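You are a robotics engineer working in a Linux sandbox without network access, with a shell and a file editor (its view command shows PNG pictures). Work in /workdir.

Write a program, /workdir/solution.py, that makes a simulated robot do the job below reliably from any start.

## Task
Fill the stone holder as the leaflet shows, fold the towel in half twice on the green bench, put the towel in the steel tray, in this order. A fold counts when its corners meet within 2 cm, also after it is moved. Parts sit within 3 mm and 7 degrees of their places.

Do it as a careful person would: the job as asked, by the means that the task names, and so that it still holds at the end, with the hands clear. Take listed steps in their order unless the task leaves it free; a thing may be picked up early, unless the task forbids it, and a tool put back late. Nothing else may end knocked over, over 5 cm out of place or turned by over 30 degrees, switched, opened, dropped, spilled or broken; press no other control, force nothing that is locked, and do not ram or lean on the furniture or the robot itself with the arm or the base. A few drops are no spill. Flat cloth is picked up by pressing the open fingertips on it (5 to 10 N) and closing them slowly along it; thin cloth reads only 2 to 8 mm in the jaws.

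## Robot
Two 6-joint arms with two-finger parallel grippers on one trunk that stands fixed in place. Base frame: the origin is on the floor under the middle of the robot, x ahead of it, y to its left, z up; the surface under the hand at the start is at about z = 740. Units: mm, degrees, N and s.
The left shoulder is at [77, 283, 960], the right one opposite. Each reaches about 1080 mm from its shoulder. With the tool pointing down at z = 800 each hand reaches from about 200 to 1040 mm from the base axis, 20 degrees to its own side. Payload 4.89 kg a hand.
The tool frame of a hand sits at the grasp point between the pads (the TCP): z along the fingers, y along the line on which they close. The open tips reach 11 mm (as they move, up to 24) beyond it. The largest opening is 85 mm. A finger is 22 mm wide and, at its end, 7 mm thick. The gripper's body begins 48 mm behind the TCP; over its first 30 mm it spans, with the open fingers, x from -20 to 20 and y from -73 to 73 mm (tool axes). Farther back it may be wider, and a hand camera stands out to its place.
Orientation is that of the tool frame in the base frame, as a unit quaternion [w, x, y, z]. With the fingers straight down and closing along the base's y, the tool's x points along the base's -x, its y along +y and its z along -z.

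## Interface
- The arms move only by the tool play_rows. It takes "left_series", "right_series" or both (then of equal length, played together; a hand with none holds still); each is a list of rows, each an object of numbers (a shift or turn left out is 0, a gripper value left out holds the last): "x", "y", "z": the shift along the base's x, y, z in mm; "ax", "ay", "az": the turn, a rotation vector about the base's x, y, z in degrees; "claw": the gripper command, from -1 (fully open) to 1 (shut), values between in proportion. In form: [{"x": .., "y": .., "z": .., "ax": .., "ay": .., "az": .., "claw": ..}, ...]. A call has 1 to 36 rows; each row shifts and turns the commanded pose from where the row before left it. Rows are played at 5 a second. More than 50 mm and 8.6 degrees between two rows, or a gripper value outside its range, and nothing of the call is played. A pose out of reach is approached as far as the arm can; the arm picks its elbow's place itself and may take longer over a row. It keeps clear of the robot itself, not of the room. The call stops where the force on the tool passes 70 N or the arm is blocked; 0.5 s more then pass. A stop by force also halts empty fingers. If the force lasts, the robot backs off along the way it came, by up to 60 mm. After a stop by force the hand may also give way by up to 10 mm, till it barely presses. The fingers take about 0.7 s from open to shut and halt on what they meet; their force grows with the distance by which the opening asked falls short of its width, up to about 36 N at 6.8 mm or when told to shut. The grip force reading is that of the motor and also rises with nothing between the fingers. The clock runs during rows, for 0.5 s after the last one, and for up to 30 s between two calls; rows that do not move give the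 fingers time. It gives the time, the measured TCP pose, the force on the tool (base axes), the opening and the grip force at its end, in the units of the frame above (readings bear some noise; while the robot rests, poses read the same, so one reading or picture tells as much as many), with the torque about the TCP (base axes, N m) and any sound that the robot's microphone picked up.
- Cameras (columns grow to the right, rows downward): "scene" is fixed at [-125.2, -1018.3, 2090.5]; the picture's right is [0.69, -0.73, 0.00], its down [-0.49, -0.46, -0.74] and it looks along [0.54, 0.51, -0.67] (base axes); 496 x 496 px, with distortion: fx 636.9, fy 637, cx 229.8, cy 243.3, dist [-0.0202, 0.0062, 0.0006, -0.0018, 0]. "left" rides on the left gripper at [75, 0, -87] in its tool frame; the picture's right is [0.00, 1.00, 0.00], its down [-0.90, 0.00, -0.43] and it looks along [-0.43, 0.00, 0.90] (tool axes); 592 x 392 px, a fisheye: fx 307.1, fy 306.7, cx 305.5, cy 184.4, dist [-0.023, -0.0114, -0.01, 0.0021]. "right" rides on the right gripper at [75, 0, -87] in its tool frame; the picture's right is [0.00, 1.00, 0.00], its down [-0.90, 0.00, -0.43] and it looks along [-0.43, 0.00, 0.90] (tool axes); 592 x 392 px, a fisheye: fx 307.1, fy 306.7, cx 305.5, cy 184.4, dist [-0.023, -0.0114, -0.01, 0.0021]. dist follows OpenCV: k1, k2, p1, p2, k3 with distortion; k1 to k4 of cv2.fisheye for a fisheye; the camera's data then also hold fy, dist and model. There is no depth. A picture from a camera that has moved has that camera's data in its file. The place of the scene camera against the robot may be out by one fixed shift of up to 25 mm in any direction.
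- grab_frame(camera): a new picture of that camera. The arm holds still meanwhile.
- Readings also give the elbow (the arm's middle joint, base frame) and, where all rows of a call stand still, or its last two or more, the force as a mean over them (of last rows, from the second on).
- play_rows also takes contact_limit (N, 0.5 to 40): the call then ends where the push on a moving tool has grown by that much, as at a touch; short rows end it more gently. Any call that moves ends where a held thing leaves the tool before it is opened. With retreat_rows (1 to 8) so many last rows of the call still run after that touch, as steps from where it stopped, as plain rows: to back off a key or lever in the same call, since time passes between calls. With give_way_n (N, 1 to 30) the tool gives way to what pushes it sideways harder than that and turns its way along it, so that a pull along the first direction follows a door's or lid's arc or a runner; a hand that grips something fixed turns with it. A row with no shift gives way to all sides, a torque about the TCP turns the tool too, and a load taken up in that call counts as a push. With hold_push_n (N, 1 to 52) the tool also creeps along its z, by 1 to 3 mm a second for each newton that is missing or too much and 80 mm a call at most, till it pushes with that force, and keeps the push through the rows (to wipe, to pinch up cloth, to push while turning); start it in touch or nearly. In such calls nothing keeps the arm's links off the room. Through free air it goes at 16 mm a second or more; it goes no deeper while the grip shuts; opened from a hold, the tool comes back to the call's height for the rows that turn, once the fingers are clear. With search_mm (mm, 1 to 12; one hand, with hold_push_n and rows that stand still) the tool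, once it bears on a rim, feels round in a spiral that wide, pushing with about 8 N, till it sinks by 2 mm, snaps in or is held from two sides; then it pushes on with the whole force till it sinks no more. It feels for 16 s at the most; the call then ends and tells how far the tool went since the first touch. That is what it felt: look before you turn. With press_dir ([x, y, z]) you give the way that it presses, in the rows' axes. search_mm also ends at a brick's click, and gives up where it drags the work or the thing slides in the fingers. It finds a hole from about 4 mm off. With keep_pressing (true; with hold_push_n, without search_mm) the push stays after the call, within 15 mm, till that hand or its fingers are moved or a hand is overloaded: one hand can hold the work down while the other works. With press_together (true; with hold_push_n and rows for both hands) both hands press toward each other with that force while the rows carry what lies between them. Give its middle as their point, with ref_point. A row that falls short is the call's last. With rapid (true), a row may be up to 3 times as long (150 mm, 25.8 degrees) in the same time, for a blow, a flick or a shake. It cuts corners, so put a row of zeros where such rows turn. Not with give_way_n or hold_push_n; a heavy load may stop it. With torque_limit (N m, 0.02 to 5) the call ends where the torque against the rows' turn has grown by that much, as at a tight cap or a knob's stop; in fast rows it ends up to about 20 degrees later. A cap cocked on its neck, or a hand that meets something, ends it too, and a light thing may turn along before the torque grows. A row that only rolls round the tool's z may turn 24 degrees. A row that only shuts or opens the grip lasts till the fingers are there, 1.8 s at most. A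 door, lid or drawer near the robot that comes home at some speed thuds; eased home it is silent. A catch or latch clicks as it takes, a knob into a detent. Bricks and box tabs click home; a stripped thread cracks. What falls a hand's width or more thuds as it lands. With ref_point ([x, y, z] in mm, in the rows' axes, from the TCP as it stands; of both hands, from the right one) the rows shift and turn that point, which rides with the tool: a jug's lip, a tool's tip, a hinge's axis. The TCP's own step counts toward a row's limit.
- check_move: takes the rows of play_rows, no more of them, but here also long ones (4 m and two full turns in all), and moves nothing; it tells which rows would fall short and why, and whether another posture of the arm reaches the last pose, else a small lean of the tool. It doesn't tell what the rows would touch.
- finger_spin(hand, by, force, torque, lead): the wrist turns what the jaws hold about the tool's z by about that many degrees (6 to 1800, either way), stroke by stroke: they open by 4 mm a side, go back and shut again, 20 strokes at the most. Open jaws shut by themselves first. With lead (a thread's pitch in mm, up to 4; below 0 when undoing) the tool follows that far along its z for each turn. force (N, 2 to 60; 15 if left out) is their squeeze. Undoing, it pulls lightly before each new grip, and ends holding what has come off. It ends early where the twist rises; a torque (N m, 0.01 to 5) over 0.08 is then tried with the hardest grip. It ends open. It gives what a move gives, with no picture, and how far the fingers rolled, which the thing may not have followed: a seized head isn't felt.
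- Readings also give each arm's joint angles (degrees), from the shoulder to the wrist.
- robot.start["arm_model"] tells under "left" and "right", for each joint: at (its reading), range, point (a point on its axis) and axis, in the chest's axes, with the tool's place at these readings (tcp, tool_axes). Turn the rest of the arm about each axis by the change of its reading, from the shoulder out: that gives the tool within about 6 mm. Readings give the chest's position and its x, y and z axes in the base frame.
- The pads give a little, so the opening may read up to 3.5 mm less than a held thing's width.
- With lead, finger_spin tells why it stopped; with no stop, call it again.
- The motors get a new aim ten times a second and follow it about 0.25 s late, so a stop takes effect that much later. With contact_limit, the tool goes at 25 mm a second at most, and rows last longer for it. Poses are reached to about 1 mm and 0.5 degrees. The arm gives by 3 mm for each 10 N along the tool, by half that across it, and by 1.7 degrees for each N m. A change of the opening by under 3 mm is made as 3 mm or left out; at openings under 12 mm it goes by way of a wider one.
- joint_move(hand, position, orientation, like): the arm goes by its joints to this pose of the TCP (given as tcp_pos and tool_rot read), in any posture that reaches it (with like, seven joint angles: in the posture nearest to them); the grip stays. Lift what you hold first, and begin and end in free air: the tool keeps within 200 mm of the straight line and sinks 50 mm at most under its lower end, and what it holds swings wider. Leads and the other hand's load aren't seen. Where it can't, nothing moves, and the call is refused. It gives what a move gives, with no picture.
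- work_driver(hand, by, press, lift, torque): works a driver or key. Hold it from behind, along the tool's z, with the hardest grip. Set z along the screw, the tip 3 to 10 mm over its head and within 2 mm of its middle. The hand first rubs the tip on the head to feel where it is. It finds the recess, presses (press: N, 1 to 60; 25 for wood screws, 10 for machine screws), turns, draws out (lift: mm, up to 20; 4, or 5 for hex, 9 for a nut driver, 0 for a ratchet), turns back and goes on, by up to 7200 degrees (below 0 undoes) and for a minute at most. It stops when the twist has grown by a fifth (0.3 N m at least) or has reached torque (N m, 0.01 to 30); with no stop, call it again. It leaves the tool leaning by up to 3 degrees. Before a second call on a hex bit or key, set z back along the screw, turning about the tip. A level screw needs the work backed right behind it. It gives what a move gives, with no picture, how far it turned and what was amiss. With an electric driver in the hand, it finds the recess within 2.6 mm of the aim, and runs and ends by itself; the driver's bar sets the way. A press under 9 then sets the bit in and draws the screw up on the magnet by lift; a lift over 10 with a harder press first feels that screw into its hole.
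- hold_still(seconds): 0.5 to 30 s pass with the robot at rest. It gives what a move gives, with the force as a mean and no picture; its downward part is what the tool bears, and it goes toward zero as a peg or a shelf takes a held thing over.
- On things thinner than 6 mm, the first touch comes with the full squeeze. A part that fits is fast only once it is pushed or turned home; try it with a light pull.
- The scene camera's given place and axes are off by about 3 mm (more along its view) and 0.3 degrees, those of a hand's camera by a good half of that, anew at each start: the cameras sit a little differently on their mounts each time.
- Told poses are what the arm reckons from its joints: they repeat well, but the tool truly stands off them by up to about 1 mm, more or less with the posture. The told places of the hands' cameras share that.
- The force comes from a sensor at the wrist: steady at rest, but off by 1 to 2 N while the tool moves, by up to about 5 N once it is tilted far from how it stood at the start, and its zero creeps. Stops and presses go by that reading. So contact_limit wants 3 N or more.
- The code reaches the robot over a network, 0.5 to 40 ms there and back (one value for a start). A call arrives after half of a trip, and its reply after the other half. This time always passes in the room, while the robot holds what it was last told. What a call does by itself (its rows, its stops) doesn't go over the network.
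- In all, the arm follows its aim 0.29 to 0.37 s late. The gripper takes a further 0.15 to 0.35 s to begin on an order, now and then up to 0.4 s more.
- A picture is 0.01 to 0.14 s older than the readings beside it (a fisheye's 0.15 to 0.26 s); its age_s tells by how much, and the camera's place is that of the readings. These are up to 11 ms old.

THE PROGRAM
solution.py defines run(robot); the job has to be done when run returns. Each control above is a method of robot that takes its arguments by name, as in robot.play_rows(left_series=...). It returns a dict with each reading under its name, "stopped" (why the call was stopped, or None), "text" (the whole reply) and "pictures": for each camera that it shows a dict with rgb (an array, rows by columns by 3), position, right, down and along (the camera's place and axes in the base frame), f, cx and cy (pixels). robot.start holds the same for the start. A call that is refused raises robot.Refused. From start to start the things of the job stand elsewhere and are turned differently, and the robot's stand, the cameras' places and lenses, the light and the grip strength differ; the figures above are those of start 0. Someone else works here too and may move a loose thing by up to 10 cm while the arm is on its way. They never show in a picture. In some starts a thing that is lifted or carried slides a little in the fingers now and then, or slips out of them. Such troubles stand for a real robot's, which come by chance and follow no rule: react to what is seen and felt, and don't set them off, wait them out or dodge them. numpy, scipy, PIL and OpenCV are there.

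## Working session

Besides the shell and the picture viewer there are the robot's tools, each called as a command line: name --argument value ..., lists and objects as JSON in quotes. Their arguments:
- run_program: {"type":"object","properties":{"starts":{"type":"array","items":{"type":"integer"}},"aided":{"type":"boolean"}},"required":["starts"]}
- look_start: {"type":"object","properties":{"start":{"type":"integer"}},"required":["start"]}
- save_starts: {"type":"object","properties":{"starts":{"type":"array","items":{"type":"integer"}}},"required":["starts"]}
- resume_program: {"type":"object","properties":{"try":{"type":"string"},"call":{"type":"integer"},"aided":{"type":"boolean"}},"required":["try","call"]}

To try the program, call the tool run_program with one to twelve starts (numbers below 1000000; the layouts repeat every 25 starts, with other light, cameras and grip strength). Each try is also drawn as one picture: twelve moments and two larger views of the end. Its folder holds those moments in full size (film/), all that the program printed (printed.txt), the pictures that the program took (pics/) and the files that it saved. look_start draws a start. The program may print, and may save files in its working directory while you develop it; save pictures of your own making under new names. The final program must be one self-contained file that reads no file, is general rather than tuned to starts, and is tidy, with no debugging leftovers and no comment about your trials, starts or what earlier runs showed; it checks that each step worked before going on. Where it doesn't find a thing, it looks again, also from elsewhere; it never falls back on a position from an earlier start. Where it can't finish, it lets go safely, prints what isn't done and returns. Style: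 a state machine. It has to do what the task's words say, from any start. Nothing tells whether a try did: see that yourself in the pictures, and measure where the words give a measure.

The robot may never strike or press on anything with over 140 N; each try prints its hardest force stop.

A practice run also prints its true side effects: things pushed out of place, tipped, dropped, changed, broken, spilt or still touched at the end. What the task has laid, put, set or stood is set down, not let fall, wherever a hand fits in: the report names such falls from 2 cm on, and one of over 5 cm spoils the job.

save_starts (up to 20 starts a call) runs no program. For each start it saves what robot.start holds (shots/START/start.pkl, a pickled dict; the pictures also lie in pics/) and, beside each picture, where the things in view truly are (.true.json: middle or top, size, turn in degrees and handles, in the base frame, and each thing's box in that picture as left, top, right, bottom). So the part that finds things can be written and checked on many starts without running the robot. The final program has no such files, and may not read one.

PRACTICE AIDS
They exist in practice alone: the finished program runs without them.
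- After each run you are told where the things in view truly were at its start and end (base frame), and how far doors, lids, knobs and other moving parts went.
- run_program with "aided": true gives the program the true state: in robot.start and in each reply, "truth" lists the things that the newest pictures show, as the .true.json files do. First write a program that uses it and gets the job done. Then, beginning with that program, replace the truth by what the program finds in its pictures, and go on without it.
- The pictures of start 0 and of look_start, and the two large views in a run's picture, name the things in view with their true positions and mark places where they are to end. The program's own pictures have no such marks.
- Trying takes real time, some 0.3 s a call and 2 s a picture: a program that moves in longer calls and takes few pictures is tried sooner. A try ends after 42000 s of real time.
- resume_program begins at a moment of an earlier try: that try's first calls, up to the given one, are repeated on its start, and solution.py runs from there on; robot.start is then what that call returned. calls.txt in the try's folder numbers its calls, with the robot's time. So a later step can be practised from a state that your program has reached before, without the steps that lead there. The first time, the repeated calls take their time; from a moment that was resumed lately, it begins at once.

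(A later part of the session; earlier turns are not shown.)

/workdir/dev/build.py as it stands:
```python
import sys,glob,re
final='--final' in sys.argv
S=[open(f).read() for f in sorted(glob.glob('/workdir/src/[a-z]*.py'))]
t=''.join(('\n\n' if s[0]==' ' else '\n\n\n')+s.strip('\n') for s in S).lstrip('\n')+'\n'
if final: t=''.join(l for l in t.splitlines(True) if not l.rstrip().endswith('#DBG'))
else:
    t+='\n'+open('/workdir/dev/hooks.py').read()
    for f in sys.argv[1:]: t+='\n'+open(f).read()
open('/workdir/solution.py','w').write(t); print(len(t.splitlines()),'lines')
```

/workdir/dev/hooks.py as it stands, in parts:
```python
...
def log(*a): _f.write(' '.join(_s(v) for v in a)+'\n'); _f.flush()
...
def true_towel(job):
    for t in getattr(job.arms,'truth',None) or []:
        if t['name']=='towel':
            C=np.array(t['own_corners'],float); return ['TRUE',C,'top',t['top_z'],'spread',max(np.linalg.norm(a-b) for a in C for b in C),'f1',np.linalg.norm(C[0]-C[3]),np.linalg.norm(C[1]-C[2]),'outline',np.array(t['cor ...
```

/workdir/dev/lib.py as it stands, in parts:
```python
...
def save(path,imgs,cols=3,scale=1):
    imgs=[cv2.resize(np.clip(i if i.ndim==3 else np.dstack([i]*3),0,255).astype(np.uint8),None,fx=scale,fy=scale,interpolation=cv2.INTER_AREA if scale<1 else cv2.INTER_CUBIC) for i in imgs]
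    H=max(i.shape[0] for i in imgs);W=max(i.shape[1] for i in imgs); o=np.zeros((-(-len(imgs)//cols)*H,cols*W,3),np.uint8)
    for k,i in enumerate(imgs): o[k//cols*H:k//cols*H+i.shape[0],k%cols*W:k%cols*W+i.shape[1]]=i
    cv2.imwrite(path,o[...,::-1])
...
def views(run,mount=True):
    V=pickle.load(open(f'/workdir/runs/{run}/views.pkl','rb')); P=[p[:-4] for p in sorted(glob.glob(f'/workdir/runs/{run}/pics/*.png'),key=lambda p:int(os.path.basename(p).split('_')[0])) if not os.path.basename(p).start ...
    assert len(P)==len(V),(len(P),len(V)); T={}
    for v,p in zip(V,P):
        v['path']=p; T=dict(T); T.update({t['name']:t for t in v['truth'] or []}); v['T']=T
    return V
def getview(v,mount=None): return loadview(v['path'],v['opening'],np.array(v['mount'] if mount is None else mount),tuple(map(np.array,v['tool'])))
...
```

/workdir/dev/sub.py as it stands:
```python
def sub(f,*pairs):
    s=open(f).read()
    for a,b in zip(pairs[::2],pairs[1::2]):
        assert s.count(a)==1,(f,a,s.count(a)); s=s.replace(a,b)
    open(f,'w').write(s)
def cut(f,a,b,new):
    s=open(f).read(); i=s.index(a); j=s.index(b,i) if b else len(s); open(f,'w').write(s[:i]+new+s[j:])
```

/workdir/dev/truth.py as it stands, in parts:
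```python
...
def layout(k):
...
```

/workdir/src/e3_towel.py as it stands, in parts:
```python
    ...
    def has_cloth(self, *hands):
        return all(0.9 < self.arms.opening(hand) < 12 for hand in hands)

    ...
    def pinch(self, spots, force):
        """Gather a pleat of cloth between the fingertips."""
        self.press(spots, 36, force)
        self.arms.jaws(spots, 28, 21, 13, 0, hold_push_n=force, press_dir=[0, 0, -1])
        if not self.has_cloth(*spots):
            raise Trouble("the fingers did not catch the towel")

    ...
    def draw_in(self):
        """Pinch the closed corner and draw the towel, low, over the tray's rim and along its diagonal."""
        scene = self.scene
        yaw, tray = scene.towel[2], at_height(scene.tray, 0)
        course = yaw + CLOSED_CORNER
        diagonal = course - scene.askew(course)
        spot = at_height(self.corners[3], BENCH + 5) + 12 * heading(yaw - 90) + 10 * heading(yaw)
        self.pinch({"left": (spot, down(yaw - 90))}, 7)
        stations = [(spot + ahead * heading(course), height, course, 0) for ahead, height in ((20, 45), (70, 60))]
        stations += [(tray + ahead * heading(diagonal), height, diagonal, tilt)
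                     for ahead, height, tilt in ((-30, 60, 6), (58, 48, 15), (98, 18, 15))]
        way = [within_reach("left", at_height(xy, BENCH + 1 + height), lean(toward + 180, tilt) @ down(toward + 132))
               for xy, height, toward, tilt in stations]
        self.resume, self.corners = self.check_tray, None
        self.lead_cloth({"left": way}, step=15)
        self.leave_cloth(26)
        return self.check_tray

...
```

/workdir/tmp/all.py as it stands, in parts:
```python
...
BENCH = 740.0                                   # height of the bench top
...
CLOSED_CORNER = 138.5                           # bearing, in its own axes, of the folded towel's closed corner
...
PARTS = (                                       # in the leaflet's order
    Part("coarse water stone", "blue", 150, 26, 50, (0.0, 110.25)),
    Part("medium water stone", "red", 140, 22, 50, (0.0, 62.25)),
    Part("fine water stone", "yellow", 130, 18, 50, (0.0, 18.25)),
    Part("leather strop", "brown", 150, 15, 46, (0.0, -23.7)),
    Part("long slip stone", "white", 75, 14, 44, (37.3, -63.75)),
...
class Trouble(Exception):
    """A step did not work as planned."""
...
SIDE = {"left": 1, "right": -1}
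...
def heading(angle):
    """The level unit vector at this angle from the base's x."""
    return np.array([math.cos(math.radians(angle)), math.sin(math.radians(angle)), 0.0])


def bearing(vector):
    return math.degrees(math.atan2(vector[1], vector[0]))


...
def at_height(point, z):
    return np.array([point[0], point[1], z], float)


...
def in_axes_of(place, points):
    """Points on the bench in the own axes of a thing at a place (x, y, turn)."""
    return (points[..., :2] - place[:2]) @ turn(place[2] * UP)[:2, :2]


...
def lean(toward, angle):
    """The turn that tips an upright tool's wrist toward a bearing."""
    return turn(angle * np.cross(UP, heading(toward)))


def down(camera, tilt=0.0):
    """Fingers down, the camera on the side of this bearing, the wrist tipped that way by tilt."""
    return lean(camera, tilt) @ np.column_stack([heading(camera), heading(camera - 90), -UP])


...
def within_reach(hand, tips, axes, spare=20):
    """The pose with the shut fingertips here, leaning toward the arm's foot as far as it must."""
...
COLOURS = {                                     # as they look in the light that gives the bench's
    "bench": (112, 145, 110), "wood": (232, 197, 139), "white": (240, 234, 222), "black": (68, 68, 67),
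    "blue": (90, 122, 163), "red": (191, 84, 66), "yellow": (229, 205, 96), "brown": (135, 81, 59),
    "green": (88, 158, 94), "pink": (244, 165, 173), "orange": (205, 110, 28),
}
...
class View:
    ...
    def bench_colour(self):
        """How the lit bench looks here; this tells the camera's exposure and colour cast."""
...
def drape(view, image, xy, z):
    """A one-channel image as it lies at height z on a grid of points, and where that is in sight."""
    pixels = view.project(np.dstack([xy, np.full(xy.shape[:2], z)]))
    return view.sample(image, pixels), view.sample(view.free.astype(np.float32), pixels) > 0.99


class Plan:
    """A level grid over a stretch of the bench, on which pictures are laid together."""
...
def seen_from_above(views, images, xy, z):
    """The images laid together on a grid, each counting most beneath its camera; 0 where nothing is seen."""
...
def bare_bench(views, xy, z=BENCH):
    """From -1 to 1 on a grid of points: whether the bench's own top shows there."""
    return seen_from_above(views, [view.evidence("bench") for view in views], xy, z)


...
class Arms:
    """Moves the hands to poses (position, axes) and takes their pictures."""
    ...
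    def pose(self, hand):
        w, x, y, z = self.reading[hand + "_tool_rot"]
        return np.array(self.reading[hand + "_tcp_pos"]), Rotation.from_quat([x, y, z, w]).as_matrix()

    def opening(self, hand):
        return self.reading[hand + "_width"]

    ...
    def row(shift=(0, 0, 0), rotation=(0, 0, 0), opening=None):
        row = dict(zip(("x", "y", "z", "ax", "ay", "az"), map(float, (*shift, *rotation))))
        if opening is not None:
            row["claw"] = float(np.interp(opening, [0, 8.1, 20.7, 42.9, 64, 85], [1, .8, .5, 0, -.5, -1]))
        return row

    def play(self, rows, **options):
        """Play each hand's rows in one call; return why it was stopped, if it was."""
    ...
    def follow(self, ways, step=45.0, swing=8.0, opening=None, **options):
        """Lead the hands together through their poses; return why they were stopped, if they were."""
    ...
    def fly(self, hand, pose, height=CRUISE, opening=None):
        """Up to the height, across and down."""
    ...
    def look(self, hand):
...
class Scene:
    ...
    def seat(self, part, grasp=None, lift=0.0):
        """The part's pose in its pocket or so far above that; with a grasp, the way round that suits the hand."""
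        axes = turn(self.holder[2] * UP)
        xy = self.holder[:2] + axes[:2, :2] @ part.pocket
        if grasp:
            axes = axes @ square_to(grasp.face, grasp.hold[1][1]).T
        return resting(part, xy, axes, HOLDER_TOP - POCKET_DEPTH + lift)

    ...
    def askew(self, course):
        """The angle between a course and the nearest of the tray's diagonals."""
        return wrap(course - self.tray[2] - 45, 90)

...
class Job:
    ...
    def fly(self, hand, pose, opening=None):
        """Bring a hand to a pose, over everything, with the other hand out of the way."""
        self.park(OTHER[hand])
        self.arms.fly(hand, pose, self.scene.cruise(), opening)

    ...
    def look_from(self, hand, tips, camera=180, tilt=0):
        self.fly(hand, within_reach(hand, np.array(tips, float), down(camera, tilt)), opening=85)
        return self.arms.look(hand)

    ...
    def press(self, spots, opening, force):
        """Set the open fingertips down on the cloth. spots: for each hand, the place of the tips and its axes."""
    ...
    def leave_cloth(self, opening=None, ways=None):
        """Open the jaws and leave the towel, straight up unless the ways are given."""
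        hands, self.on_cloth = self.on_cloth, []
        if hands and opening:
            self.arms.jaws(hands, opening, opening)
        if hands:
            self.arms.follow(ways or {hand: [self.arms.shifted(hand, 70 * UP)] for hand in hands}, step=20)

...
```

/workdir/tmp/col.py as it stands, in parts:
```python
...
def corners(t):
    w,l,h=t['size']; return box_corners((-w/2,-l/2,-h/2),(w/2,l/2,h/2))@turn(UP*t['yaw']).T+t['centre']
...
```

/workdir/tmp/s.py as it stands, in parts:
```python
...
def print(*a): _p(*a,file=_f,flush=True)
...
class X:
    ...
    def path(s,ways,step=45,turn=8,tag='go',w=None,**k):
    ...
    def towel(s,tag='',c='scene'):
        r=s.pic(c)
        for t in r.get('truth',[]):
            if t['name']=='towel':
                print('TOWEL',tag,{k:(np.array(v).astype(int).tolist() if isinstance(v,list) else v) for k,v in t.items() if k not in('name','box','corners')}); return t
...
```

View /workdir/tmp/s.png

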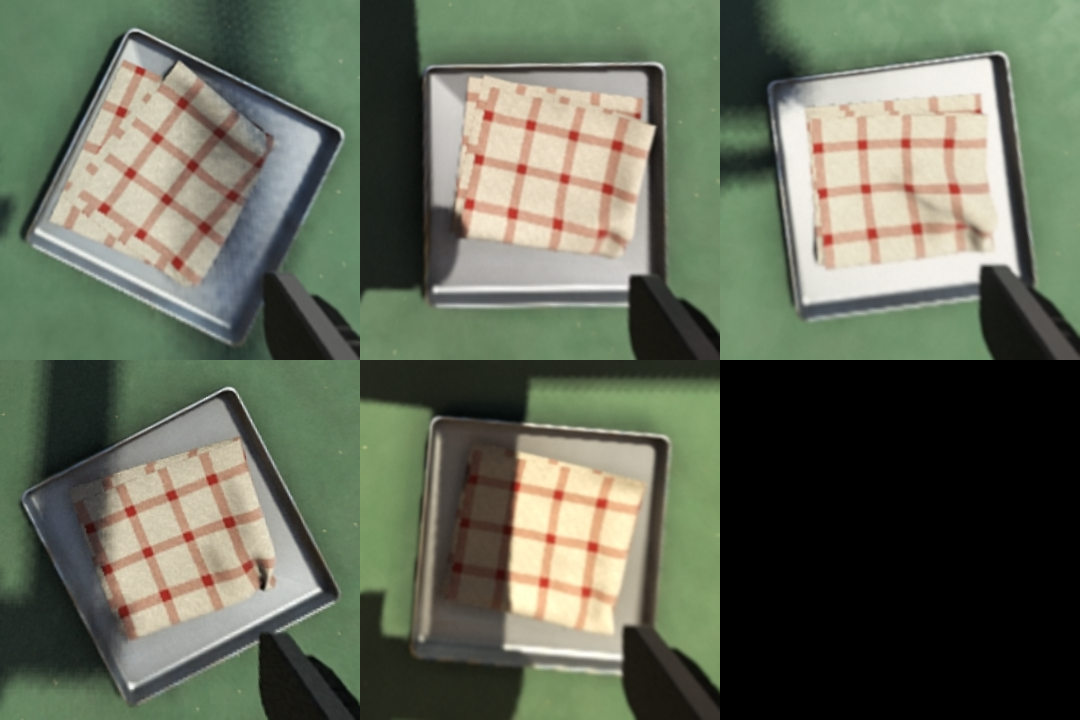

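```bash
cd /workdir && export OMP_NUM_THREADS=1 && cat > dev/mkdrag.py <<'E'
"""python3 dev/mkdrag.py STATE RUN... : resume points right before STATE -> dev/known.py (keyed by time)"""
import sys,re,os,numpy as np
def nums(l): return [float(x) for x in re.findall(r'-?\d+\.?\d*',l)]
K={}
if os.path.exists('/workdir/dev/known.py'): exec(open('/workdir/dev/known.py').read()); K=KNOWN
state=sys.argv[1]
for r in sys.argv[2:]:
    L=open(f'/workdir/runs/{r}/log.txt').read().splitlines(); m=[nums(l) for l in L if l.startswith('measured')][-2:]; t=nums([l for l in L if l.startswith('things')][-1])
    i=next(k for k,l in enumerate(L) if l.startswith('STATE '+state)); tw=nums([l for l in L[:i] if l.startswith('towel')][-1])
    lu=[nums(l) for l in L[:i] if l.startswith('line_up')]; ov=[nums(l) for l in L[:i] if l.startswith('overhang')]
    t1=nums(next(l for l in L[i:] if l.startswith('play')))[-1]
    C=[(int(l.split()[0]),float(l.split()[1])) for l in open(f'/workdir/runs/{r}/calls.txt') if l[0].isdigit()]
    n,tm=[c for c in C if c[1]<t1-.06][-1]
    K[tm]=dict(run=r,state=state,holder=m[0][:3],right=m[0][4:10],left=m[1][4:10],front=ov[-1][0] if ov else t[0],sides=t[1:3],folds=int(tw[0]),corners=tw[1:9],towel=tw[9:12],tray=lu[-1][:3] if lu else t[6:9]); print(r,'call',n,end='; ')
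open('/workdir/dev/known.py','w').write(f'KNOWN={K}\n')
E
cat > dev/exp_drag.py <<'E'
def setup(robot,cls):
    job=cls(robot); sc=job.scene; job.arms.truth=robot.start.get('truth'); k=KNOWN[min(KNOWN,key=lambda t:abs(t-robot.start['time']))]
    sc.holder,sc.towel,sc.tray=(np.array(k[n]) for n in('holder','towel','tray')); sc.front,sc.sides=k['front'],k['sides']
    for h in SIDE: job.arms.mount[h]=np.array(k[h])
    for p in PARTS: sc.poses[p]=sc.seat(p); job.seated.append(p)
    job.folds=k['folds']; job.corners=np.reshape(k['corners'],(4,2)); job.resume=getattr(job,k['state']); log('VARIANT',V); return job
class J(Job):
    def peek(self,spot):
        if V.get('peek'):
            self.arms.fly('right',within_reach('right',at_height(spot,800)+190*heading(V['peek']),down(V['peek'],35)),900); self.arms.look('right')
    def draw_in(self):
        scene,arms=self.scene,self.arms
        yaw, tray = scene.towel[2], at_height(scene.tray, 0)
        course = yaw + CLOSED_CORNER; diagonal = course - scene.askew(course); ax=V['ax']; w=V['w']
        spot = at_height(self.corners[3], BENCH + 5) + V['p'] * heading(yaw - 90) + V['q'] * heading(yaw)
        out=heading(course+ax+90); out*=np.sign(out@heading(course)) or 1
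        axes=lean(bearing(out),V.get('roll',0))@down(course+ax)
        self.press({'left':(spot,axes)},w,V.get('f',7)); log('before',true_towel(self))
        ws=list(np.linspace(w,V.get('last',0),2+int(w/8))[1:]); d=(w/len(ws))/2*V.get('still',0)
        arms.play({'left':[Arms.row(-d*out,opening=o) for o in ws]+[Arms.row()]*V.get('wait',3)},hold_push_n=V.get('f',7),press_dir=[0,0,-1])
        w0=arms.opening('left'); spot=at_height(arms.pose('left')[0]+24*arms.pose('left')[1][:,2],0)
        stations = [(spot + ahead * heading(course), height, course, 0) for ahead, height in ((20, 45), (70, 60))]
        stop=V.get('stop',98)
        stations += [(tray + ahead * heading(diagonal), height, diagonal, tilt) for ahead, height, tilt in ((-30, 60, 6), (stop-40, 48, 15), (stop, 18, 15))]
        way = [within_reach("left", at_height(xy, BENCH + 1 + height), lean(toward + 180, tilt) @ down(toward + ax)) for xy, height, toward, tilt in stations]
        self.corners=None
        arms.follow({'left':way[:2]},step=15,swing=6); arms.look('left'); log('end',0,true_towel(self))
        arms.follow({'left':way[2:]},step=15,swing=6); log('reads',w0,arms.opening('left'))
        self.leave_cloth(V.get('open',26))
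        self.look_from("left", at_height(scene.tray, 985) + (-70, -70, 0)); log('end',0,true_towel(self))
def run(robot): setup(robot,J).run()
E
cat > dev/v.sh <<'E'
cd /workdir; echo "V=dict($1)" > tmp/v.py; python3 dev/build.py dev/known.py tmp/v.py ${2:-dev/exp_drag.py} >/dev/null
E
cat > dev/dsum.py <<'E'
import sys,re,glob,numpy as np
def nums(l): return [float(x) for x in re.findall(r'-?\d+\.?\d*',l)]
for r in sorted(glob.glob('/workdir/runs/*')):
    if int(r.split('/')[-1][:3])<int(sys.argv[1]): continue
    out=r.split('/')[-1].replace('start','')
    for l in open(r+'/log.txt'):
        if l.startswith(('VARIANT','reads','SETBACK')): out+=' '+l.strip().replace('VARIANT ','')
        if 'TRUE' in l and l.startswith(('before','end','towel 2')):
            C=np.array(nums(l.split('TRUE')[1])[:12]).reshape(4,3); O=np.array(nums(l.split('outline')[1])[:8]).reshape(4,2); k=np.linalg.norm(O-C.mean(0)[:2],axis=1).argmin()
            u=O[k]-O[k-1]; v=O[k]-O[(k+1)%4]
            if np.linalg.norm(u)>np.linalg.norm(v): u,v=v,u
            A=np.array([u/np.linalg.norm(u),v/np.linalg.norm(v)]); d=((C[0]+C[3]-C[1]-C[2])/2)[:2]@A.T
            out+=f" |{max(np.linalg.norm(a-b) for a in C for b in C):.0f}({d[0]:.0f},{d[1]:.0f})"
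    print(out)
E
python3 dev/mkdrag.py draw_in 037_start257 037_start270 037_start255 037_start269 037_start272; sh dev/v.sh "ax=90,w=70,p=32,q=32,stop=72,open=50"; python3 -c "import solution"
```

```text
037_start257 call 467; 037_start270 call 519; 037_start255 call 547; 037_start269 call 525; 037_start272 call 521; 
```

resume_program --try "037_start257" --call 467 --aided true

```text
start 257: the program ran to its end; ended at 741 s after 16 calls; force stops 0; side effects: none; picture: runs/038_start257/film.png
truly, at the start (base frame, mm): coarse water stone middle [749.0, -143.0, 765.0], turned 132.0 degrees; medium water stone middle [677.0, -258.0, 765.0], turned 85.0 degrees; fine water stone middle [687.0, -397.0, 765.0], turned -70.0 degrees; leather strop middle [712.0, -327.0, 763.0], turned -93.0 degrees; long slip stone middle [722.0, -475.0, 762.0], turned 77.0 degrees; short slip stone middle [884.0, -447.0, 762.0], turned -60.0 degrees; rubbing stone middle [619.0, 397.0, 767.0], turned -64.0 degrees; polishing bar middle [621.0, 481.0, 770.0], turned 83.0 degrees; honing oil flask middle [617.0, 270.0, 790.0], turned -173.0 degrees; towel middle [833.0, 109.0, 742.0], its own corners [[652.0, 260.0, 741.0], [661.0, -52.0, 741.0], [1015.0, -41.0, 741.0], [1006.0, 270.0, 742.0]], 96% lying open; green bench top [935.0, 80.0, 740.0], turned -90.0 degrees; cloth tray top [813.0, 446.0, 744.0], turned -117.0 degrees
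truly, at the end (base frame, mm): coarse water stone middle [896.0, -152.0, 773.0], turned 90.0 degrees; medium water stone middle [896.0, -200.0, 773.0], turned 89.0 degrees; fine water stone middle [896.0, -244.0, 773.0], turned -91.0 degrees; leather strop middle [896.0, -286.0, 771.0], turned -90.0 degrees; long slip stone middle [933.0, -326.0, 770.0], turned 89.0 degrees; short slip stone middle [844.0, -325.0, 770.0], turned -90.0 degrees; rubbing stone middle [836.0, -369.0, 775.0], turned -90.0 degrees; polishing bar middle [892.0, -369.0, 778.0], turned 90.0 degrees; honing oil flask middle [950.0, -370.0, 798.0], turned -171.0 degrees; towel middle [815.0, 470.0, 748.0], its own corners [[846.0, 364.0, 750.0], [853.0, 361.0, 745.0], [852.0, 360.0, 747.0], [848.0, 358.0, 747.0]], 26% lying open; green bench top [935.0, 80.0, 740.0], turned -90.0 degrees; cloth tray top [813.0, 446.0, 744.0], turned -117.0 degrees; steel tray middle [813.0, 446.0, 751.0], turned -117.0 degrees; wax tin middle [780.0, -800.0, 752.0], turned -90.0 degrees
```

resume_program --try "037_start270" --call 519 --aided true

```text
start 270: the program ran to its end; ended at 802 s after 16 calls; force stops 0; side effects: none; picture: runs/039_start270/film.png
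truly, at the start (base frame, mm): coarse water stone middle [691.0, -235.0, 765.0], turned -87.0 degrees; medium water stone middle [673.0, -317.0, 765.0], turned -88.0 degrees; fine water stone middle [789.0, -334.0, 765.0], turned 179.0 degrees; leather strop middle [720.0, -467.0, 763.0], turned -152.0 degrees; long slip stone middle [742.0, -169.0, 762.0], turned 105.0 degrees; short slip stone middle [624.0, -447.0, 762.0], turned 56.0 degrees; rubbing stone middle [732.0, 283.0, 767.0], turned 19.0 degrees; polishing bar middle [664.0, 235.0, 770.0], turned -94.0 degrees; honing oil flask middle [653.0, 499.0, 790.0], turned -92.0 degrees; towel middle [796.0, 53.0, 742.0], its own corners [[615.0, 205.0, 741.0], [623.0, -107.0, 741.0], [978.0, -97.0, 741.0], [970.0, 213.0, 742.0]], 96% lying open; green bench top [935.0, 30.0, 740.0], turned -90.0 degrees; cloth tray top [896.0, 381.0, 744.0], turned -89.0 degrees; steel tray middle [896.0, 381.0, 751.0], turned -89.0 degrees
truly, at the end (base frame, mm): coarse water stone middle [895.0, -201.0, 773.0], turned -90.0 degrees; medium water stone middle [896.0, -249.0, 773.0], turned -90.0 degrees; fine water stone middle [896.0, -294.0, 773.0], turned 90.0 degrees; leather strop middle [896.0, -335.0, 771.0], turned -90.0 degrees; long slip stone middle [933.0, -376.0, 770.0], turned 90.0 degrees; short slip stone middle [846.0, -375.0, 770.0], turned 90.0 degrees; rubbing stone middle [838.0, -421.0, 775.0], turned 90.0 degrees; polishing bar middle [893.0, -419.0, 778.0], turned -90.0 degrees; honing oil flask middle [951.0, -419.0, 798.0], turned -98.0 degrees; towel middle [914.0, 394.0, 748.0], its own corners [[831.0, 326.0, 751.0], [832.0, 313.0, 745.0], [830.0, 315.0, 746.0], [825.0, 318.0, 747.0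]], 26% lying open; green bench top [935.0, 30.0, 740.0], turned -90.0 degrees; cloth tray top [896.0, 381.0, 744.0], turned -89.0 degrees; steel tray middle [896.0, 381.0, 751.0], turned -89.0 degrees
```

```bash
cd /workdir && sh dev/v.sh "ax=132,w=40,p=12,q=8,roll=6,still=1"
```

```text
(no output)
```

resume_program --try "037_start257" --call 467 --aided true

```text
start 257: the program ran to its end; ended at 735 s after 16 calls; force stops 0; side effects: none; picture: runs/040_start257/film.png
truly, at the start (base frame, mm): coarse water stone middle [749.0, -143.0, 765.0], turned 132.0 degrees; medium water stone middle [677.0, -258.0, 765.0], turned 85.0 degrees; fine water stone middle [687.0, -397.0, 765.0], turned -70.0 degrees; leather strop middle [712.0, -327.0, 763.0], turned -93.0 degrees; long slip stone middle [722.0, -475.0, 762.0], turned 77.0 degrees; short slip stone middle [884.0, -447.0, 762.0], turned -60.0 degrees; rubbing stone middle [619.0, 397.0, 767.0], turned -64.0 degrees; polishing bar middle [621.0, 481.0, 770.0], turned 83.0 degrees; honing oil flask middle [617.0, 270.0, 790.0], turned -173.0 degrees; towel middle [833.0, 109.0, 742.0], its own corners [[652.0, 260.0, 741.0], [661.0, -52.0, 741.0], [1015.0, -41.0, 741.0], [1006.0, 270.0, 742.0]], 96% lying open; green bench top [935.0, 80.0, 740.0], turned -90.0 degrees; cloth tray top [813.0, 446.0, 744.0], turned -117.0 degrees
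truly, at the end (base frame, mm): coarse water stone middle [896.0, -152.0, 773.0], turned 90.0 degrees; medium water stone middle [896.0, -200.0, 773.0], turned 89.0 degrees; fine water stone middle [896.0, -244.0, 773.0], turned -91.0 degrees; leather strop middle [896.0, -286.0, 771.0], turned -90.0 degrees; long slip stone middle [933.0, -326.0, 770.0], turned 89.0 degrees; short slip stone middle [844.0, -325.0, 770.0], turned -90.0 degrees; rubbing stone middle [836.0, -369.0, 775.0], turned -90.0 degrees; polishing bar middle [892.0, -369.0, 778.0], turned 90.0 degrees; honing oil flask middle [950.0, -370.0, 798.0], turned -171.0 degrees; towel middle [804.0, 448.0, 747.0], its own corners [[826.0, 339.0, 750.0], [828.0, 336.0, 745.0], [827.0, 334.0, 747.0], [825.0, 334.0, 748.0]], 26% lying open; green bench top [935.0, 80.0, 740.0], turned -90.0 degrees; cloth tray top [813.0, 446.0, 744.0], turned -117.0 degrees; steel tray middle [813.0, 446.0, 751.0], turned -117.0 degrees; wax tin middle [780.0, -800.0, 752.0], turned -90.0 degrees
```

resume_program --try "037_start270" --call 519 --aided true

```text
start 270: the program ran to its end; ended at 800 s after 16 calls; force stops 0; side effects: none; picture: runs/041_start270/film.png
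truly, at the start (base frame, mm): coarse water stone middle [691.0, -235.0, 765.0], turned -87.0 degrees; medium water stone middle [673.0, -317.0, 765.0], turned -88.0 degrees; fine water stone middle [789.0, -334.0, 765.0], turned 179.0 degrees; leather strop middle [720.0, -467.0, 763.0], turned -152.0 degrees; long slip stone middle [742.0, -169.0, 762.0], turned 105.0 degrees; short slip stone middle [624.0, -447.0, 762.0], turned 56.0 degrees; rubbing stone middle [732.0, 283.0, 767.0], turned 19.0 degrees; polishing bar middle [664.0, 235.0, 770.0], turned -94.0 degrees; honing oil flask middle [653.0, 499.0, 790.0], turned -92.0 degrees; towel middle [796.0, 53.0, 742.0], its own corners [[615.0, 205.0, 741.0], [623.0, -107.0, 741.0], [978.0, -97.0, 741.0], [970.0, 213.0, 742.0]], 96% lying open; green bench top [935.0, 30.0, 740.0], turned -90.0 degrees; cloth tray top [896.0, 381.0, 744.0], turned -89.0 degrees; steel tray middle [896.0, 381.0, 751.0], turned -89.0 degrees
truly, at the end (base frame, mm): coarse water stone middle [895.0, -201.0, 773.0], turned -90.0 degrees; medium water stone middle [896.0, -249.0, 773.0], turned -90.0 degrees; fine water stone middle [896.0, -294.0, 773.0], turned 90.0 degrees; leather strop middle [896.0, -335.0, 771.0], turned -90.0 degrees; long slip stone middle [933.0, -376.0, 770.0], turned 90.0 degrees; short slip stone middle [846.0, -375.0, 770.0], turned 90.0 degrees; rubbing stone middle [838.0, -421.0, 775.0], turned 90.0 degrees; polishing bar middle [893.0, -419.0, 778.0], turned -90.0 degrees; honing oil flask middle [951.0, -419.0, 798.0], turned -98.0 degrees; towel middle [898.0, 392.0, 748.0], its own corners [[810.0, 327.0, 750.0], [811.0, 317.0, 745.0], [808.0, 317.0, 747.0], [806.0, 326.0, 748.0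]], 26% lying open; green bench top [935.0, 30.0, 740.0], turned -90.0 degrees; cloth tray top [896.0, 381.0, 744.0], turned -89.0 degrees; steel tray middle [896.0, 381.0, 751.0], turned -89.0 degrees
```

```bash
cd /workdir && python3 dev/dsum.py 38
```

```text
038_257 ax:90 w:70 p:32 q:32 stop:72 open:50 |8(3,5) |10(-0,1) reads 8.2 4.3 |9(2,-5)
039_270 ax:90 w:70 p:32 q:32 stop:72 open:50 |7(2,2) |12(1,-3) reads 5.6 4.8 |14(4,-7)
040_257 ax:132 w:40 p:12 q:8 roll:6 still:1 |8(3,5) |7(-2,0) reads 2.7 2.3 |6(-0,-2)
041_270 ax:132 w:40 p:12 q:8 roll:6 still:1 |7(2,2) |6(1,-3) reads 2.8 2.8 |11(3,-9)
```

```bash
cd /workdir; sh dev/v.sh "ax=132,w=40,p=12,q=8,roll=6,still=1"
```

```text
(no output)
```

resume_program --try "037_start255" --call 547 --aided true

```text
start 255: the program ran to its end; ended at 869 s after 16 calls; force stops 0; side effects: none; picture: runs/042_start255/film.png
truly, at the start (base frame, mm): coarse water stone middle [751.0, -142.0, 765.0], turned -93.0 degrees; medium water stone middle [756.0, -87.0, 765.0], turned 90.0 degrees; fine water stone middle [673.0, -278.0, 765.0], turned -169.0 degrees; leather strop middle [827.0, -266.0, 763.0], turned 5.0 degrees; long slip stone middle [656.0, -399.0, 762.0], turned -157.0 degrees; short slip stone middle [739.0, -393.0, 762.0], turned -66.0 degrees; rubbing stone middle [681.0, 459.0, 767.0], turned -150.0 degrees; polishing bar middle [739.0, 307.0, 770.0], turned -139.0 degrees; honing oil flask middle [734.0, 518.0, 790.0], turned 74.0 degrees; towel middle [855.0, 130.0, 742.0], its own corners [[678.0, 286.0, 741.0], [678.0, -26.0, 741.0], [1033.0, -25.0, 741.0], [1033.0, 286.0, 742.0]], 96% lying open; green bench top [985.0, 130.0, 740.0], turned -90.0 degrees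; cloth tray top [916.0, 451.0, 744.0], turned -82.0 degrees
truly, at the end (base frame, mm): coarse water stone middle [945.0, -103.0, 773.0], turned -90.0 degrees; medium water stone middle [946.0, -151.0, 773.0], turned 90.0 degrees; fine water stone middle [946.0, -195.0, 773.0], turned -90.0 degrees; leather strop middle [945.0, -236.0, 771.0], turned 90.0 degrees; long slip stone middle [983.0, -276.0, 770.0], turned -90.0 degrees; short slip stone middle [895.0, -276.0, 770.0], turned -90.0 degrees; rubbing stone middle [886.0, -320.0, 775.0], turned -90.0 degrees; polishing bar middle [942.0, -321.0, 778.0], turned -90.0 degrees; honing oil flask middle [1001.0, -320.0, 798.0], turned 79.0 degrees; towel middle [913.0, 449.0, 747.0], its own corners [[854.0, 356.0, 750.0], [844.0, 356.0, 745.0], [843.0, 355.0, 747.0], [848.0, 354.0, 748.0]], 26% lying open; green bench top [985.0, 130.0, 740.0], turned -90.0 degrees; cloth tray top [916.0, 451.0, 744.0], turned -82.0 degrees; steel tray middle [916.0, 451.0, 751.0], turned -82.0 degrees; wax tin middle [830.0, -750.0, 752.0], turned -90.0 degrees
```

resume_program --try "037_start269" --call 525 --aided true

```text
start 269: the program ran to its end; ended at 813 s after 16 calls; force stops 0; side effects: none; picture: runs/043_start269/film.png
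truly, at the start (base frame, mm): coarse water stone middle [693.0, -316.0, 765.0], turned -64.0 degrees; medium water stone middle [695.0, -214.0, 765.0], turned 75.0 degrees; fine water stone middle [671.0, -457.0, 765.0], turned 83.0 degrees; leather strop middle [753.0, -557.0, 763.0], turned 79.0 degrees; long slip stone middle [778.0, -441.0, 762.0], turned 166.0 degrees; short slip stone middle [663.0, -394.0, 762.0], turned -89.0 degrees; rubbing stone middle [733.0, 378.0, 767.0], turned -62.0 degrees; polishing bar middle [698.0, 191.0, 770.0], turned -166.0 degrees; honing oil flask middle [634.0, 433.0, 790.0], turned 171.0 degrees; towel middle [805.0, -20.0, 742.0], its own corners [[628.0, 136.0, 741.0], [628.0, -176.0, 741.0], [983.0, -175.0, 741.0], [983.0, 136.0, 742.0]], 96% lying open; green bench top [935.0, -20.0, 740.0], turned -90.0 degrees; cloth tray top [929.0, 306.0, 744.0], turned -63.0 degrees
truly, at the end (base frame, mm): coarse water stone middle [896.0, -252.0, 773.0], turned -90.0 degrees; medium water stone middle [896.0, -301.0, 773.0], turned 90.0 degrees; fine water stone middle [896.0, -345.0, 773.0], turned 90.0 degrees; leather strop middle [896.0, -387.0, 771.0], turned 90.0 degrees; long slip stone middle [933.0, -425.0, 770.0], turned 90.0 degrees; short slip stone middle [845.0, -426.0, 770.0], turned -90.0 degrees; rubbing stone middle [837.0, -469.0, 775.0], turned -90.0 degrees; polishing bar middle [894.0, -470.0, 778.0], turned 90.0 degrees; honing oil flask middle [950.0, -470.0, 798.0], turned 174.0 degrees; towel middle [917.0, 309.0, 748.0], its own corners [[872.0, 205.0, 750.0], [866.0, 206.0, 745.0], [863.0, 206.0, 747.0], [867.0, 203.0, 747.0]], 26% lying open; green bench top [935.0, -20.0, 740.0], turned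 -90.0 degrees; cloth tray top [929.0, 306.0, 744.0], turned -63.0 degrees; steel tray middle [929.0, 306.0, 751.0], turned -63.0 degrees
```

resume_program --try "037_start272" --call 521 --aided true

```text
start 272: the program ran to its end; ended at 812 s after 16 calls; force stops 0; side effects: none; picture: runs/044_start272/film.png
truly, at the start (base frame, mm): coarse water stone middle [731.0, -271.0, 765.0], turned 77.0 degrees; medium water stone middle [692.0, -343.0, 765.0], turned -88.0 degrees; fine water stone middle [700.0, -387.0, 765.0], turned -90.0 degrees; leather strop middle [690.0, -559.0, 763.0], turned 102.0 degrees; long slip stone middle [694.0, -437.0, 762.0], turned -59.0 degrees; short slip stone middle [647.0, -486.0, 762.0], turned -90.0 degrees; rubbing stone middle [663.0, 213.0, 767.0], turned -56.0 degrees; polishing bar middle [634.0, 296.0, 770.0], turned 37.0 degrees; honing oil flask middle [590.0, 476.0, 790.0], turned -98.0 degrees; towel middle [805.0, -20.0, 742.0], its own corners [[628.0, 136.0, 741.0], [628.0, -176.0, 741.0], [983.0, -174.0, 741.0], [983.0, 136.0, 742.0]], 96% lying open; cloth tray top [843.0, 287.0, 744.0], turned -95.0 degrees; steel tray middle [843.0, 287.0, 751.0], turned -95.0 degrees
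truly, at the end (base frame, mm): coarse water stone middle [896.0, -252.0, 773.0], turned 90.0 degrees; medium water stone middle [896.0, -300.0, 773.0], turned -90.0 degrees; fine water stone middle [895.0, -344.0, 773.0], turned -90.0 degrees; leather strop middle [896.0, -385.0, 771.0], turned 90.0 degrees; long slip stone middle [933.0, -425.0, 770.0], turned -90.0 degrees; short slip stone middle [846.0, -426.0, 770.0], turned -90.0 degrees; rubbing stone middle [838.0, -469.0, 775.0], turned -90.0 degrees; polishing bar middle [894.0, -469.0, 778.0], turned -90.0 degrees; honing oil flask middle [950.0, -469.0, 798.0], turned -105.0 degrees; towel middle [839.0, 291.0, 748.0], its own corners [[757.0, 217.0, 750.0], [751.0, 220.0, 745.0], [748.0, 220.0, 747.0], [749.0, 217.0, 747.0]], 25% lying open; green bench top [935.0, -20.0, 740.0], turned -90.0 degrees; cloth tray top [843.0, 287.0, 744.0], turned -95.0 degrees; steel tray middle [843.0, 287.0, 751.0], turned -95.0 degrees
```

```bash
cd /workdir && python3 dev/dsum.py 42
```

```text
042_255 ax:132 w:40 p:12 q:8 roll:6 still:1 |10(-5,6) |13(-8,6) reads 4.5 2.1 |11(-7,1)
043_269 ax:132 w:40 p:12 q:8 roll:6 still:1 |11(-3,8) |13(-6,8) reads 5.8 2.6 |10(-4,3)
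044_272 ax:132 w:40 p:12 q:8 roll:6 still:1 |11(-0,8) |10(-3,6) reads 7.8 2.5 |10(-4,2)
```

```bash
cd /workdir && export OMP_NUM_THREADS=1; python3 - <<'E'
exec(open('dev/sub.py').read())
f='src/e3_towel.py'
sub(f,'''        self.pinch({"left": (spot, down(yaw - 90))}, 7)
''','''        self.scoop(spot, yaw)
        spot += 20 * heading(yaw)
''','+ 10 * heading(yaw)\n','+ 8 * heading(yaw)\n','''    def draw_in(self):
        """Pinch the closed corner''','''    def scoop(self, spot, inward):
        """Take all layers at an edge: one fingertip holds them down while the other, lower, sweeps in to it."""
        self.press({"left": (spot, lean(inward + 180, 6) @ down(inward - 90))}, 40, 7)
        rows = [Arms.row(10 / 3 * heading(inward), opening=opening) for opening in np.linspace(40, 0, 7)[1:]]
        self.arms.play({"left": rows + [Arms.row()] * 3}, hold_push_n=7, press_dir=[0, 0, -1])
        if not self.has_cloth("left"):
            raise Trouble("the fingers did not catch the towel's corner")

    def draw_in(self):
        """Take the closed corner''')
E
grep -A40 "STATE line_up" runs/037_start266/log.txt | grep -E "^(patch|outline|line_up|play.*press_dir)" | cut -c1-120; grep -E "^(patch|outline)" runs/037_start266/log.txt | tail -6 | cut -c1-100; cat > tmp/t23.py <<'E'
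exec(open('/workdir/dev/lib.py').read())
ims=[]
for r,sel,c in (('037_start266',slice(-12,-8),(710,135)),('037_start272',slice(-2,None),(843,287))):
    V=views(r); vs=[getview(v) for v in V[sel]]; plan=Plan(np.array(c)-220,np.array(c)+220); plan.xy=cv2.resize(plan.xy,None,fx=1.6,fy=1.6)
    ims+=[np.dstack([seen_from_above(vs,[v.rgb[...,k].copy() for v in vs],plan.xy,747) for k in range(3)]),(bare_bench(vs,plan.xy,747)+1)*127,cv2.resize(vs[0].rgb,(352,233))]
save('tmp/s.png',ims,3,1)
E
python3 tmp/t23.py
```

```text
patch [235 235] 0.76 [910.47 396.38 6]
line_up [910.47 396.38 6] [709.76 139.49 -86.5] 358.53
play left:[[762.1 23.4 759.1] 70.8 [0 2 4.3]] 9 hold_push_n:5 press_dir:[0 0 -1]   706.7
play left:[[710.2 138.5 759.4] 70.3 [2.1 0.1 5.2]] 35 hold_push_n:5 press_dir:[0 0 -1]   714.3
patch [184 163] 0.48 [719.76 135.49 -95.5]
patch [182 319] 0.37 [955.76 367.49 -83.5]
patch [184 163] 0.5 [715.76 137.49 -95.5]
patch [182 319] 0.4 [893.76 361.49 -83.5]
patch [184 163] 0.48 [719.76 135.49 -95.5]
patch [182 319] 0.37 [955.76 367.49 -83.5]
patch [184 163] 0.5 [715.76 137.49 -95.5]
patch [182 319] 0.4 [893.76 361.49 -83.5]
patch [184 163] 0.51 [713.76 137.49 -95.5]
patch [182 319] 0.44 [893.76 361.49 -83.5]
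```

View /workdir/tmp/s.png

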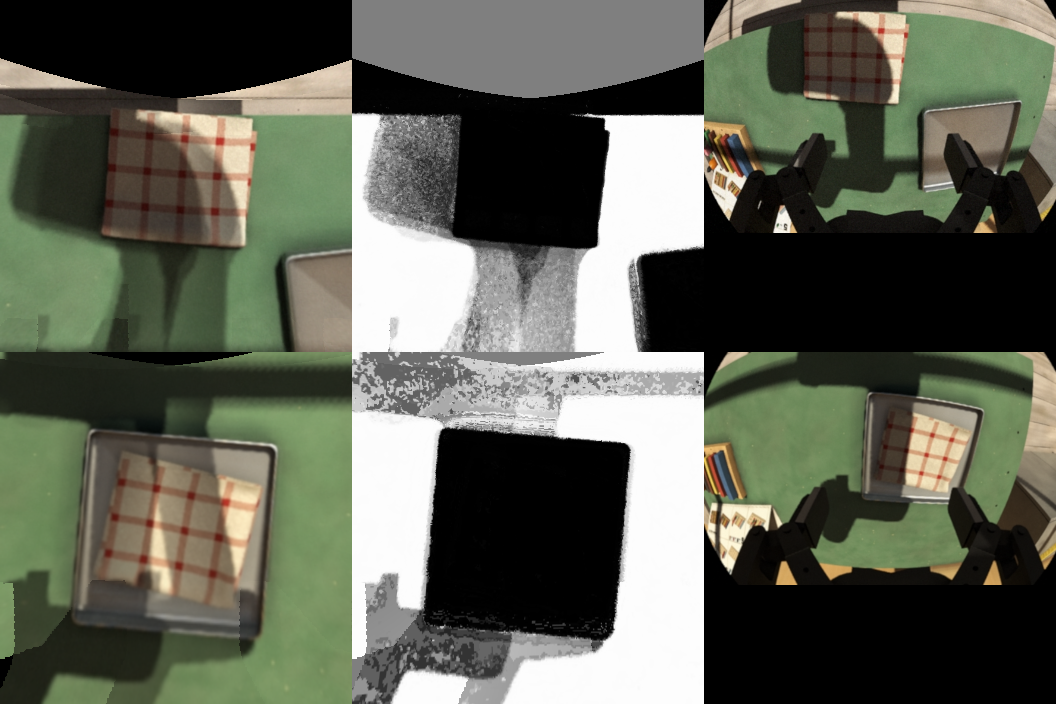

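```bash
cd /workdir && export OMP_NUM_THREADS=1 && cat > tmp/t24.py <<'E'
exec(open('/workdir/dev/lib.py').read())
def feats(v):
    rgb=v.smooth*COLOURS['bench']/v.bench_colour(); r,g,b=np.log(rgb+3).transpose(2,0,1)
    return (g-(r+b)/2).astype('f'),(g-r).astype('f'),rgb[...,1].astype('f')
def stats(name,items):
    B=[];T=[];Y=[]
    for v,tr,front in items:
        plan=Plan((front+15,tr['hy']+330),(front+520,tr['hy']+930)); F=feats(v)
        Q=np.array(tr['towel'])[:,:2].astype('f'); m=np.zeros(plan.xy.shape[:2],np.uint8); cv2.fillConvexPoly(m,((Q-plan.xy[0,0])/2)[:,::-1].astype(np.int32),1)
        d=(np.abs(in_axes_of(tr['tray'],plan.xy))-117.5).max(2)
        f=[drape(v,x,plan.xy,742) for x in F]; seen=f[0][1]; X=np.dstack([x[0] for x in f])
        k=np.ones((15,15),np.uint8)
        B.append(X[seen&(cv2.dilate(m,k)==0)&(d>45)]); T.append(X[seen&(cv2.erode(m,k)>0)]); Y.append(X[seen&(d<-8)])
    B,T,Y=map(np.vstack,(B,T,Y)); p=lambda a,q:np.percentile(a,q).round(2) if len(a) else None
    D=B[B[:,2]<70]
    print(name,'bench',p(B[:,0],[.1,1,50]),'dark',len(D)*100//len(B),p(D[:,0],[1,10,50]),p(D[:,1],[1,50]),p(D[:,2],1),'towel',p(T[:,0],[90,99.5]),'tray',p(Y[:,0],[90,99.5]))
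for r in ['035_start9']*0+['037_start%d'%k for k in(255,257,266,269,270,272)]:
    V=views(r); it=[]
    for v in V:
        if v['tag'].startswith(('see_towel','line_up')) and 'corners' in v['T']['towel']:
            T=v['T']; b=layout(int(r[-3:])%25)['green bench']['top']; it.append((getview(v),dict(hy=b[1]-342,towel=T['towel']['corners'],tray=np.r_[T['cloth tray']['top'][:2],T['cloth tray']['yaw']]),b[0]-357))
    stats(r[-3:],it[::3])
E
python3 tmp/t24.py
```

```text
255 bench [0.17 0.19 0.26] dark 3 [0.17 0.18 0.2 ] [0.23 0.29] 36.08 towel [0.06 0.07] tray [0.03 0.19]
257 bench [0.17 0.19 0.26] dark 3 [0.17 0.18 0.2 ] [0.24 0.3 ] 44.26 towel [0.03 0.03] tray [0.01 0.18]
266 bench [0.14 0.16 0.25] dark 25 [0.15 0.17 0.19] [0.08 0.14] 33.08 towel [0.03 0.04] tray [0.02 0.15]
269 bench [0.15 0.17 0.26] dark 12 [0.15 0.17 0.19] [0.2  0.26] 40.09 towel [0.03 0.03] tray [0.01 0.14]
270 bench [0.   0.16 0.26] dark 8 [-0.    0.15  0.17] [-0.05  0.19] 18.63 towel [0.03 0.03] tray [0.01 0.19]
272 bench [0.14 0.16 0.25] dark 30 [0.15 0.16 0.19] [0.1  0.16] 32.23 towel [0.03 0.05] tray [0.01 0.15]
```

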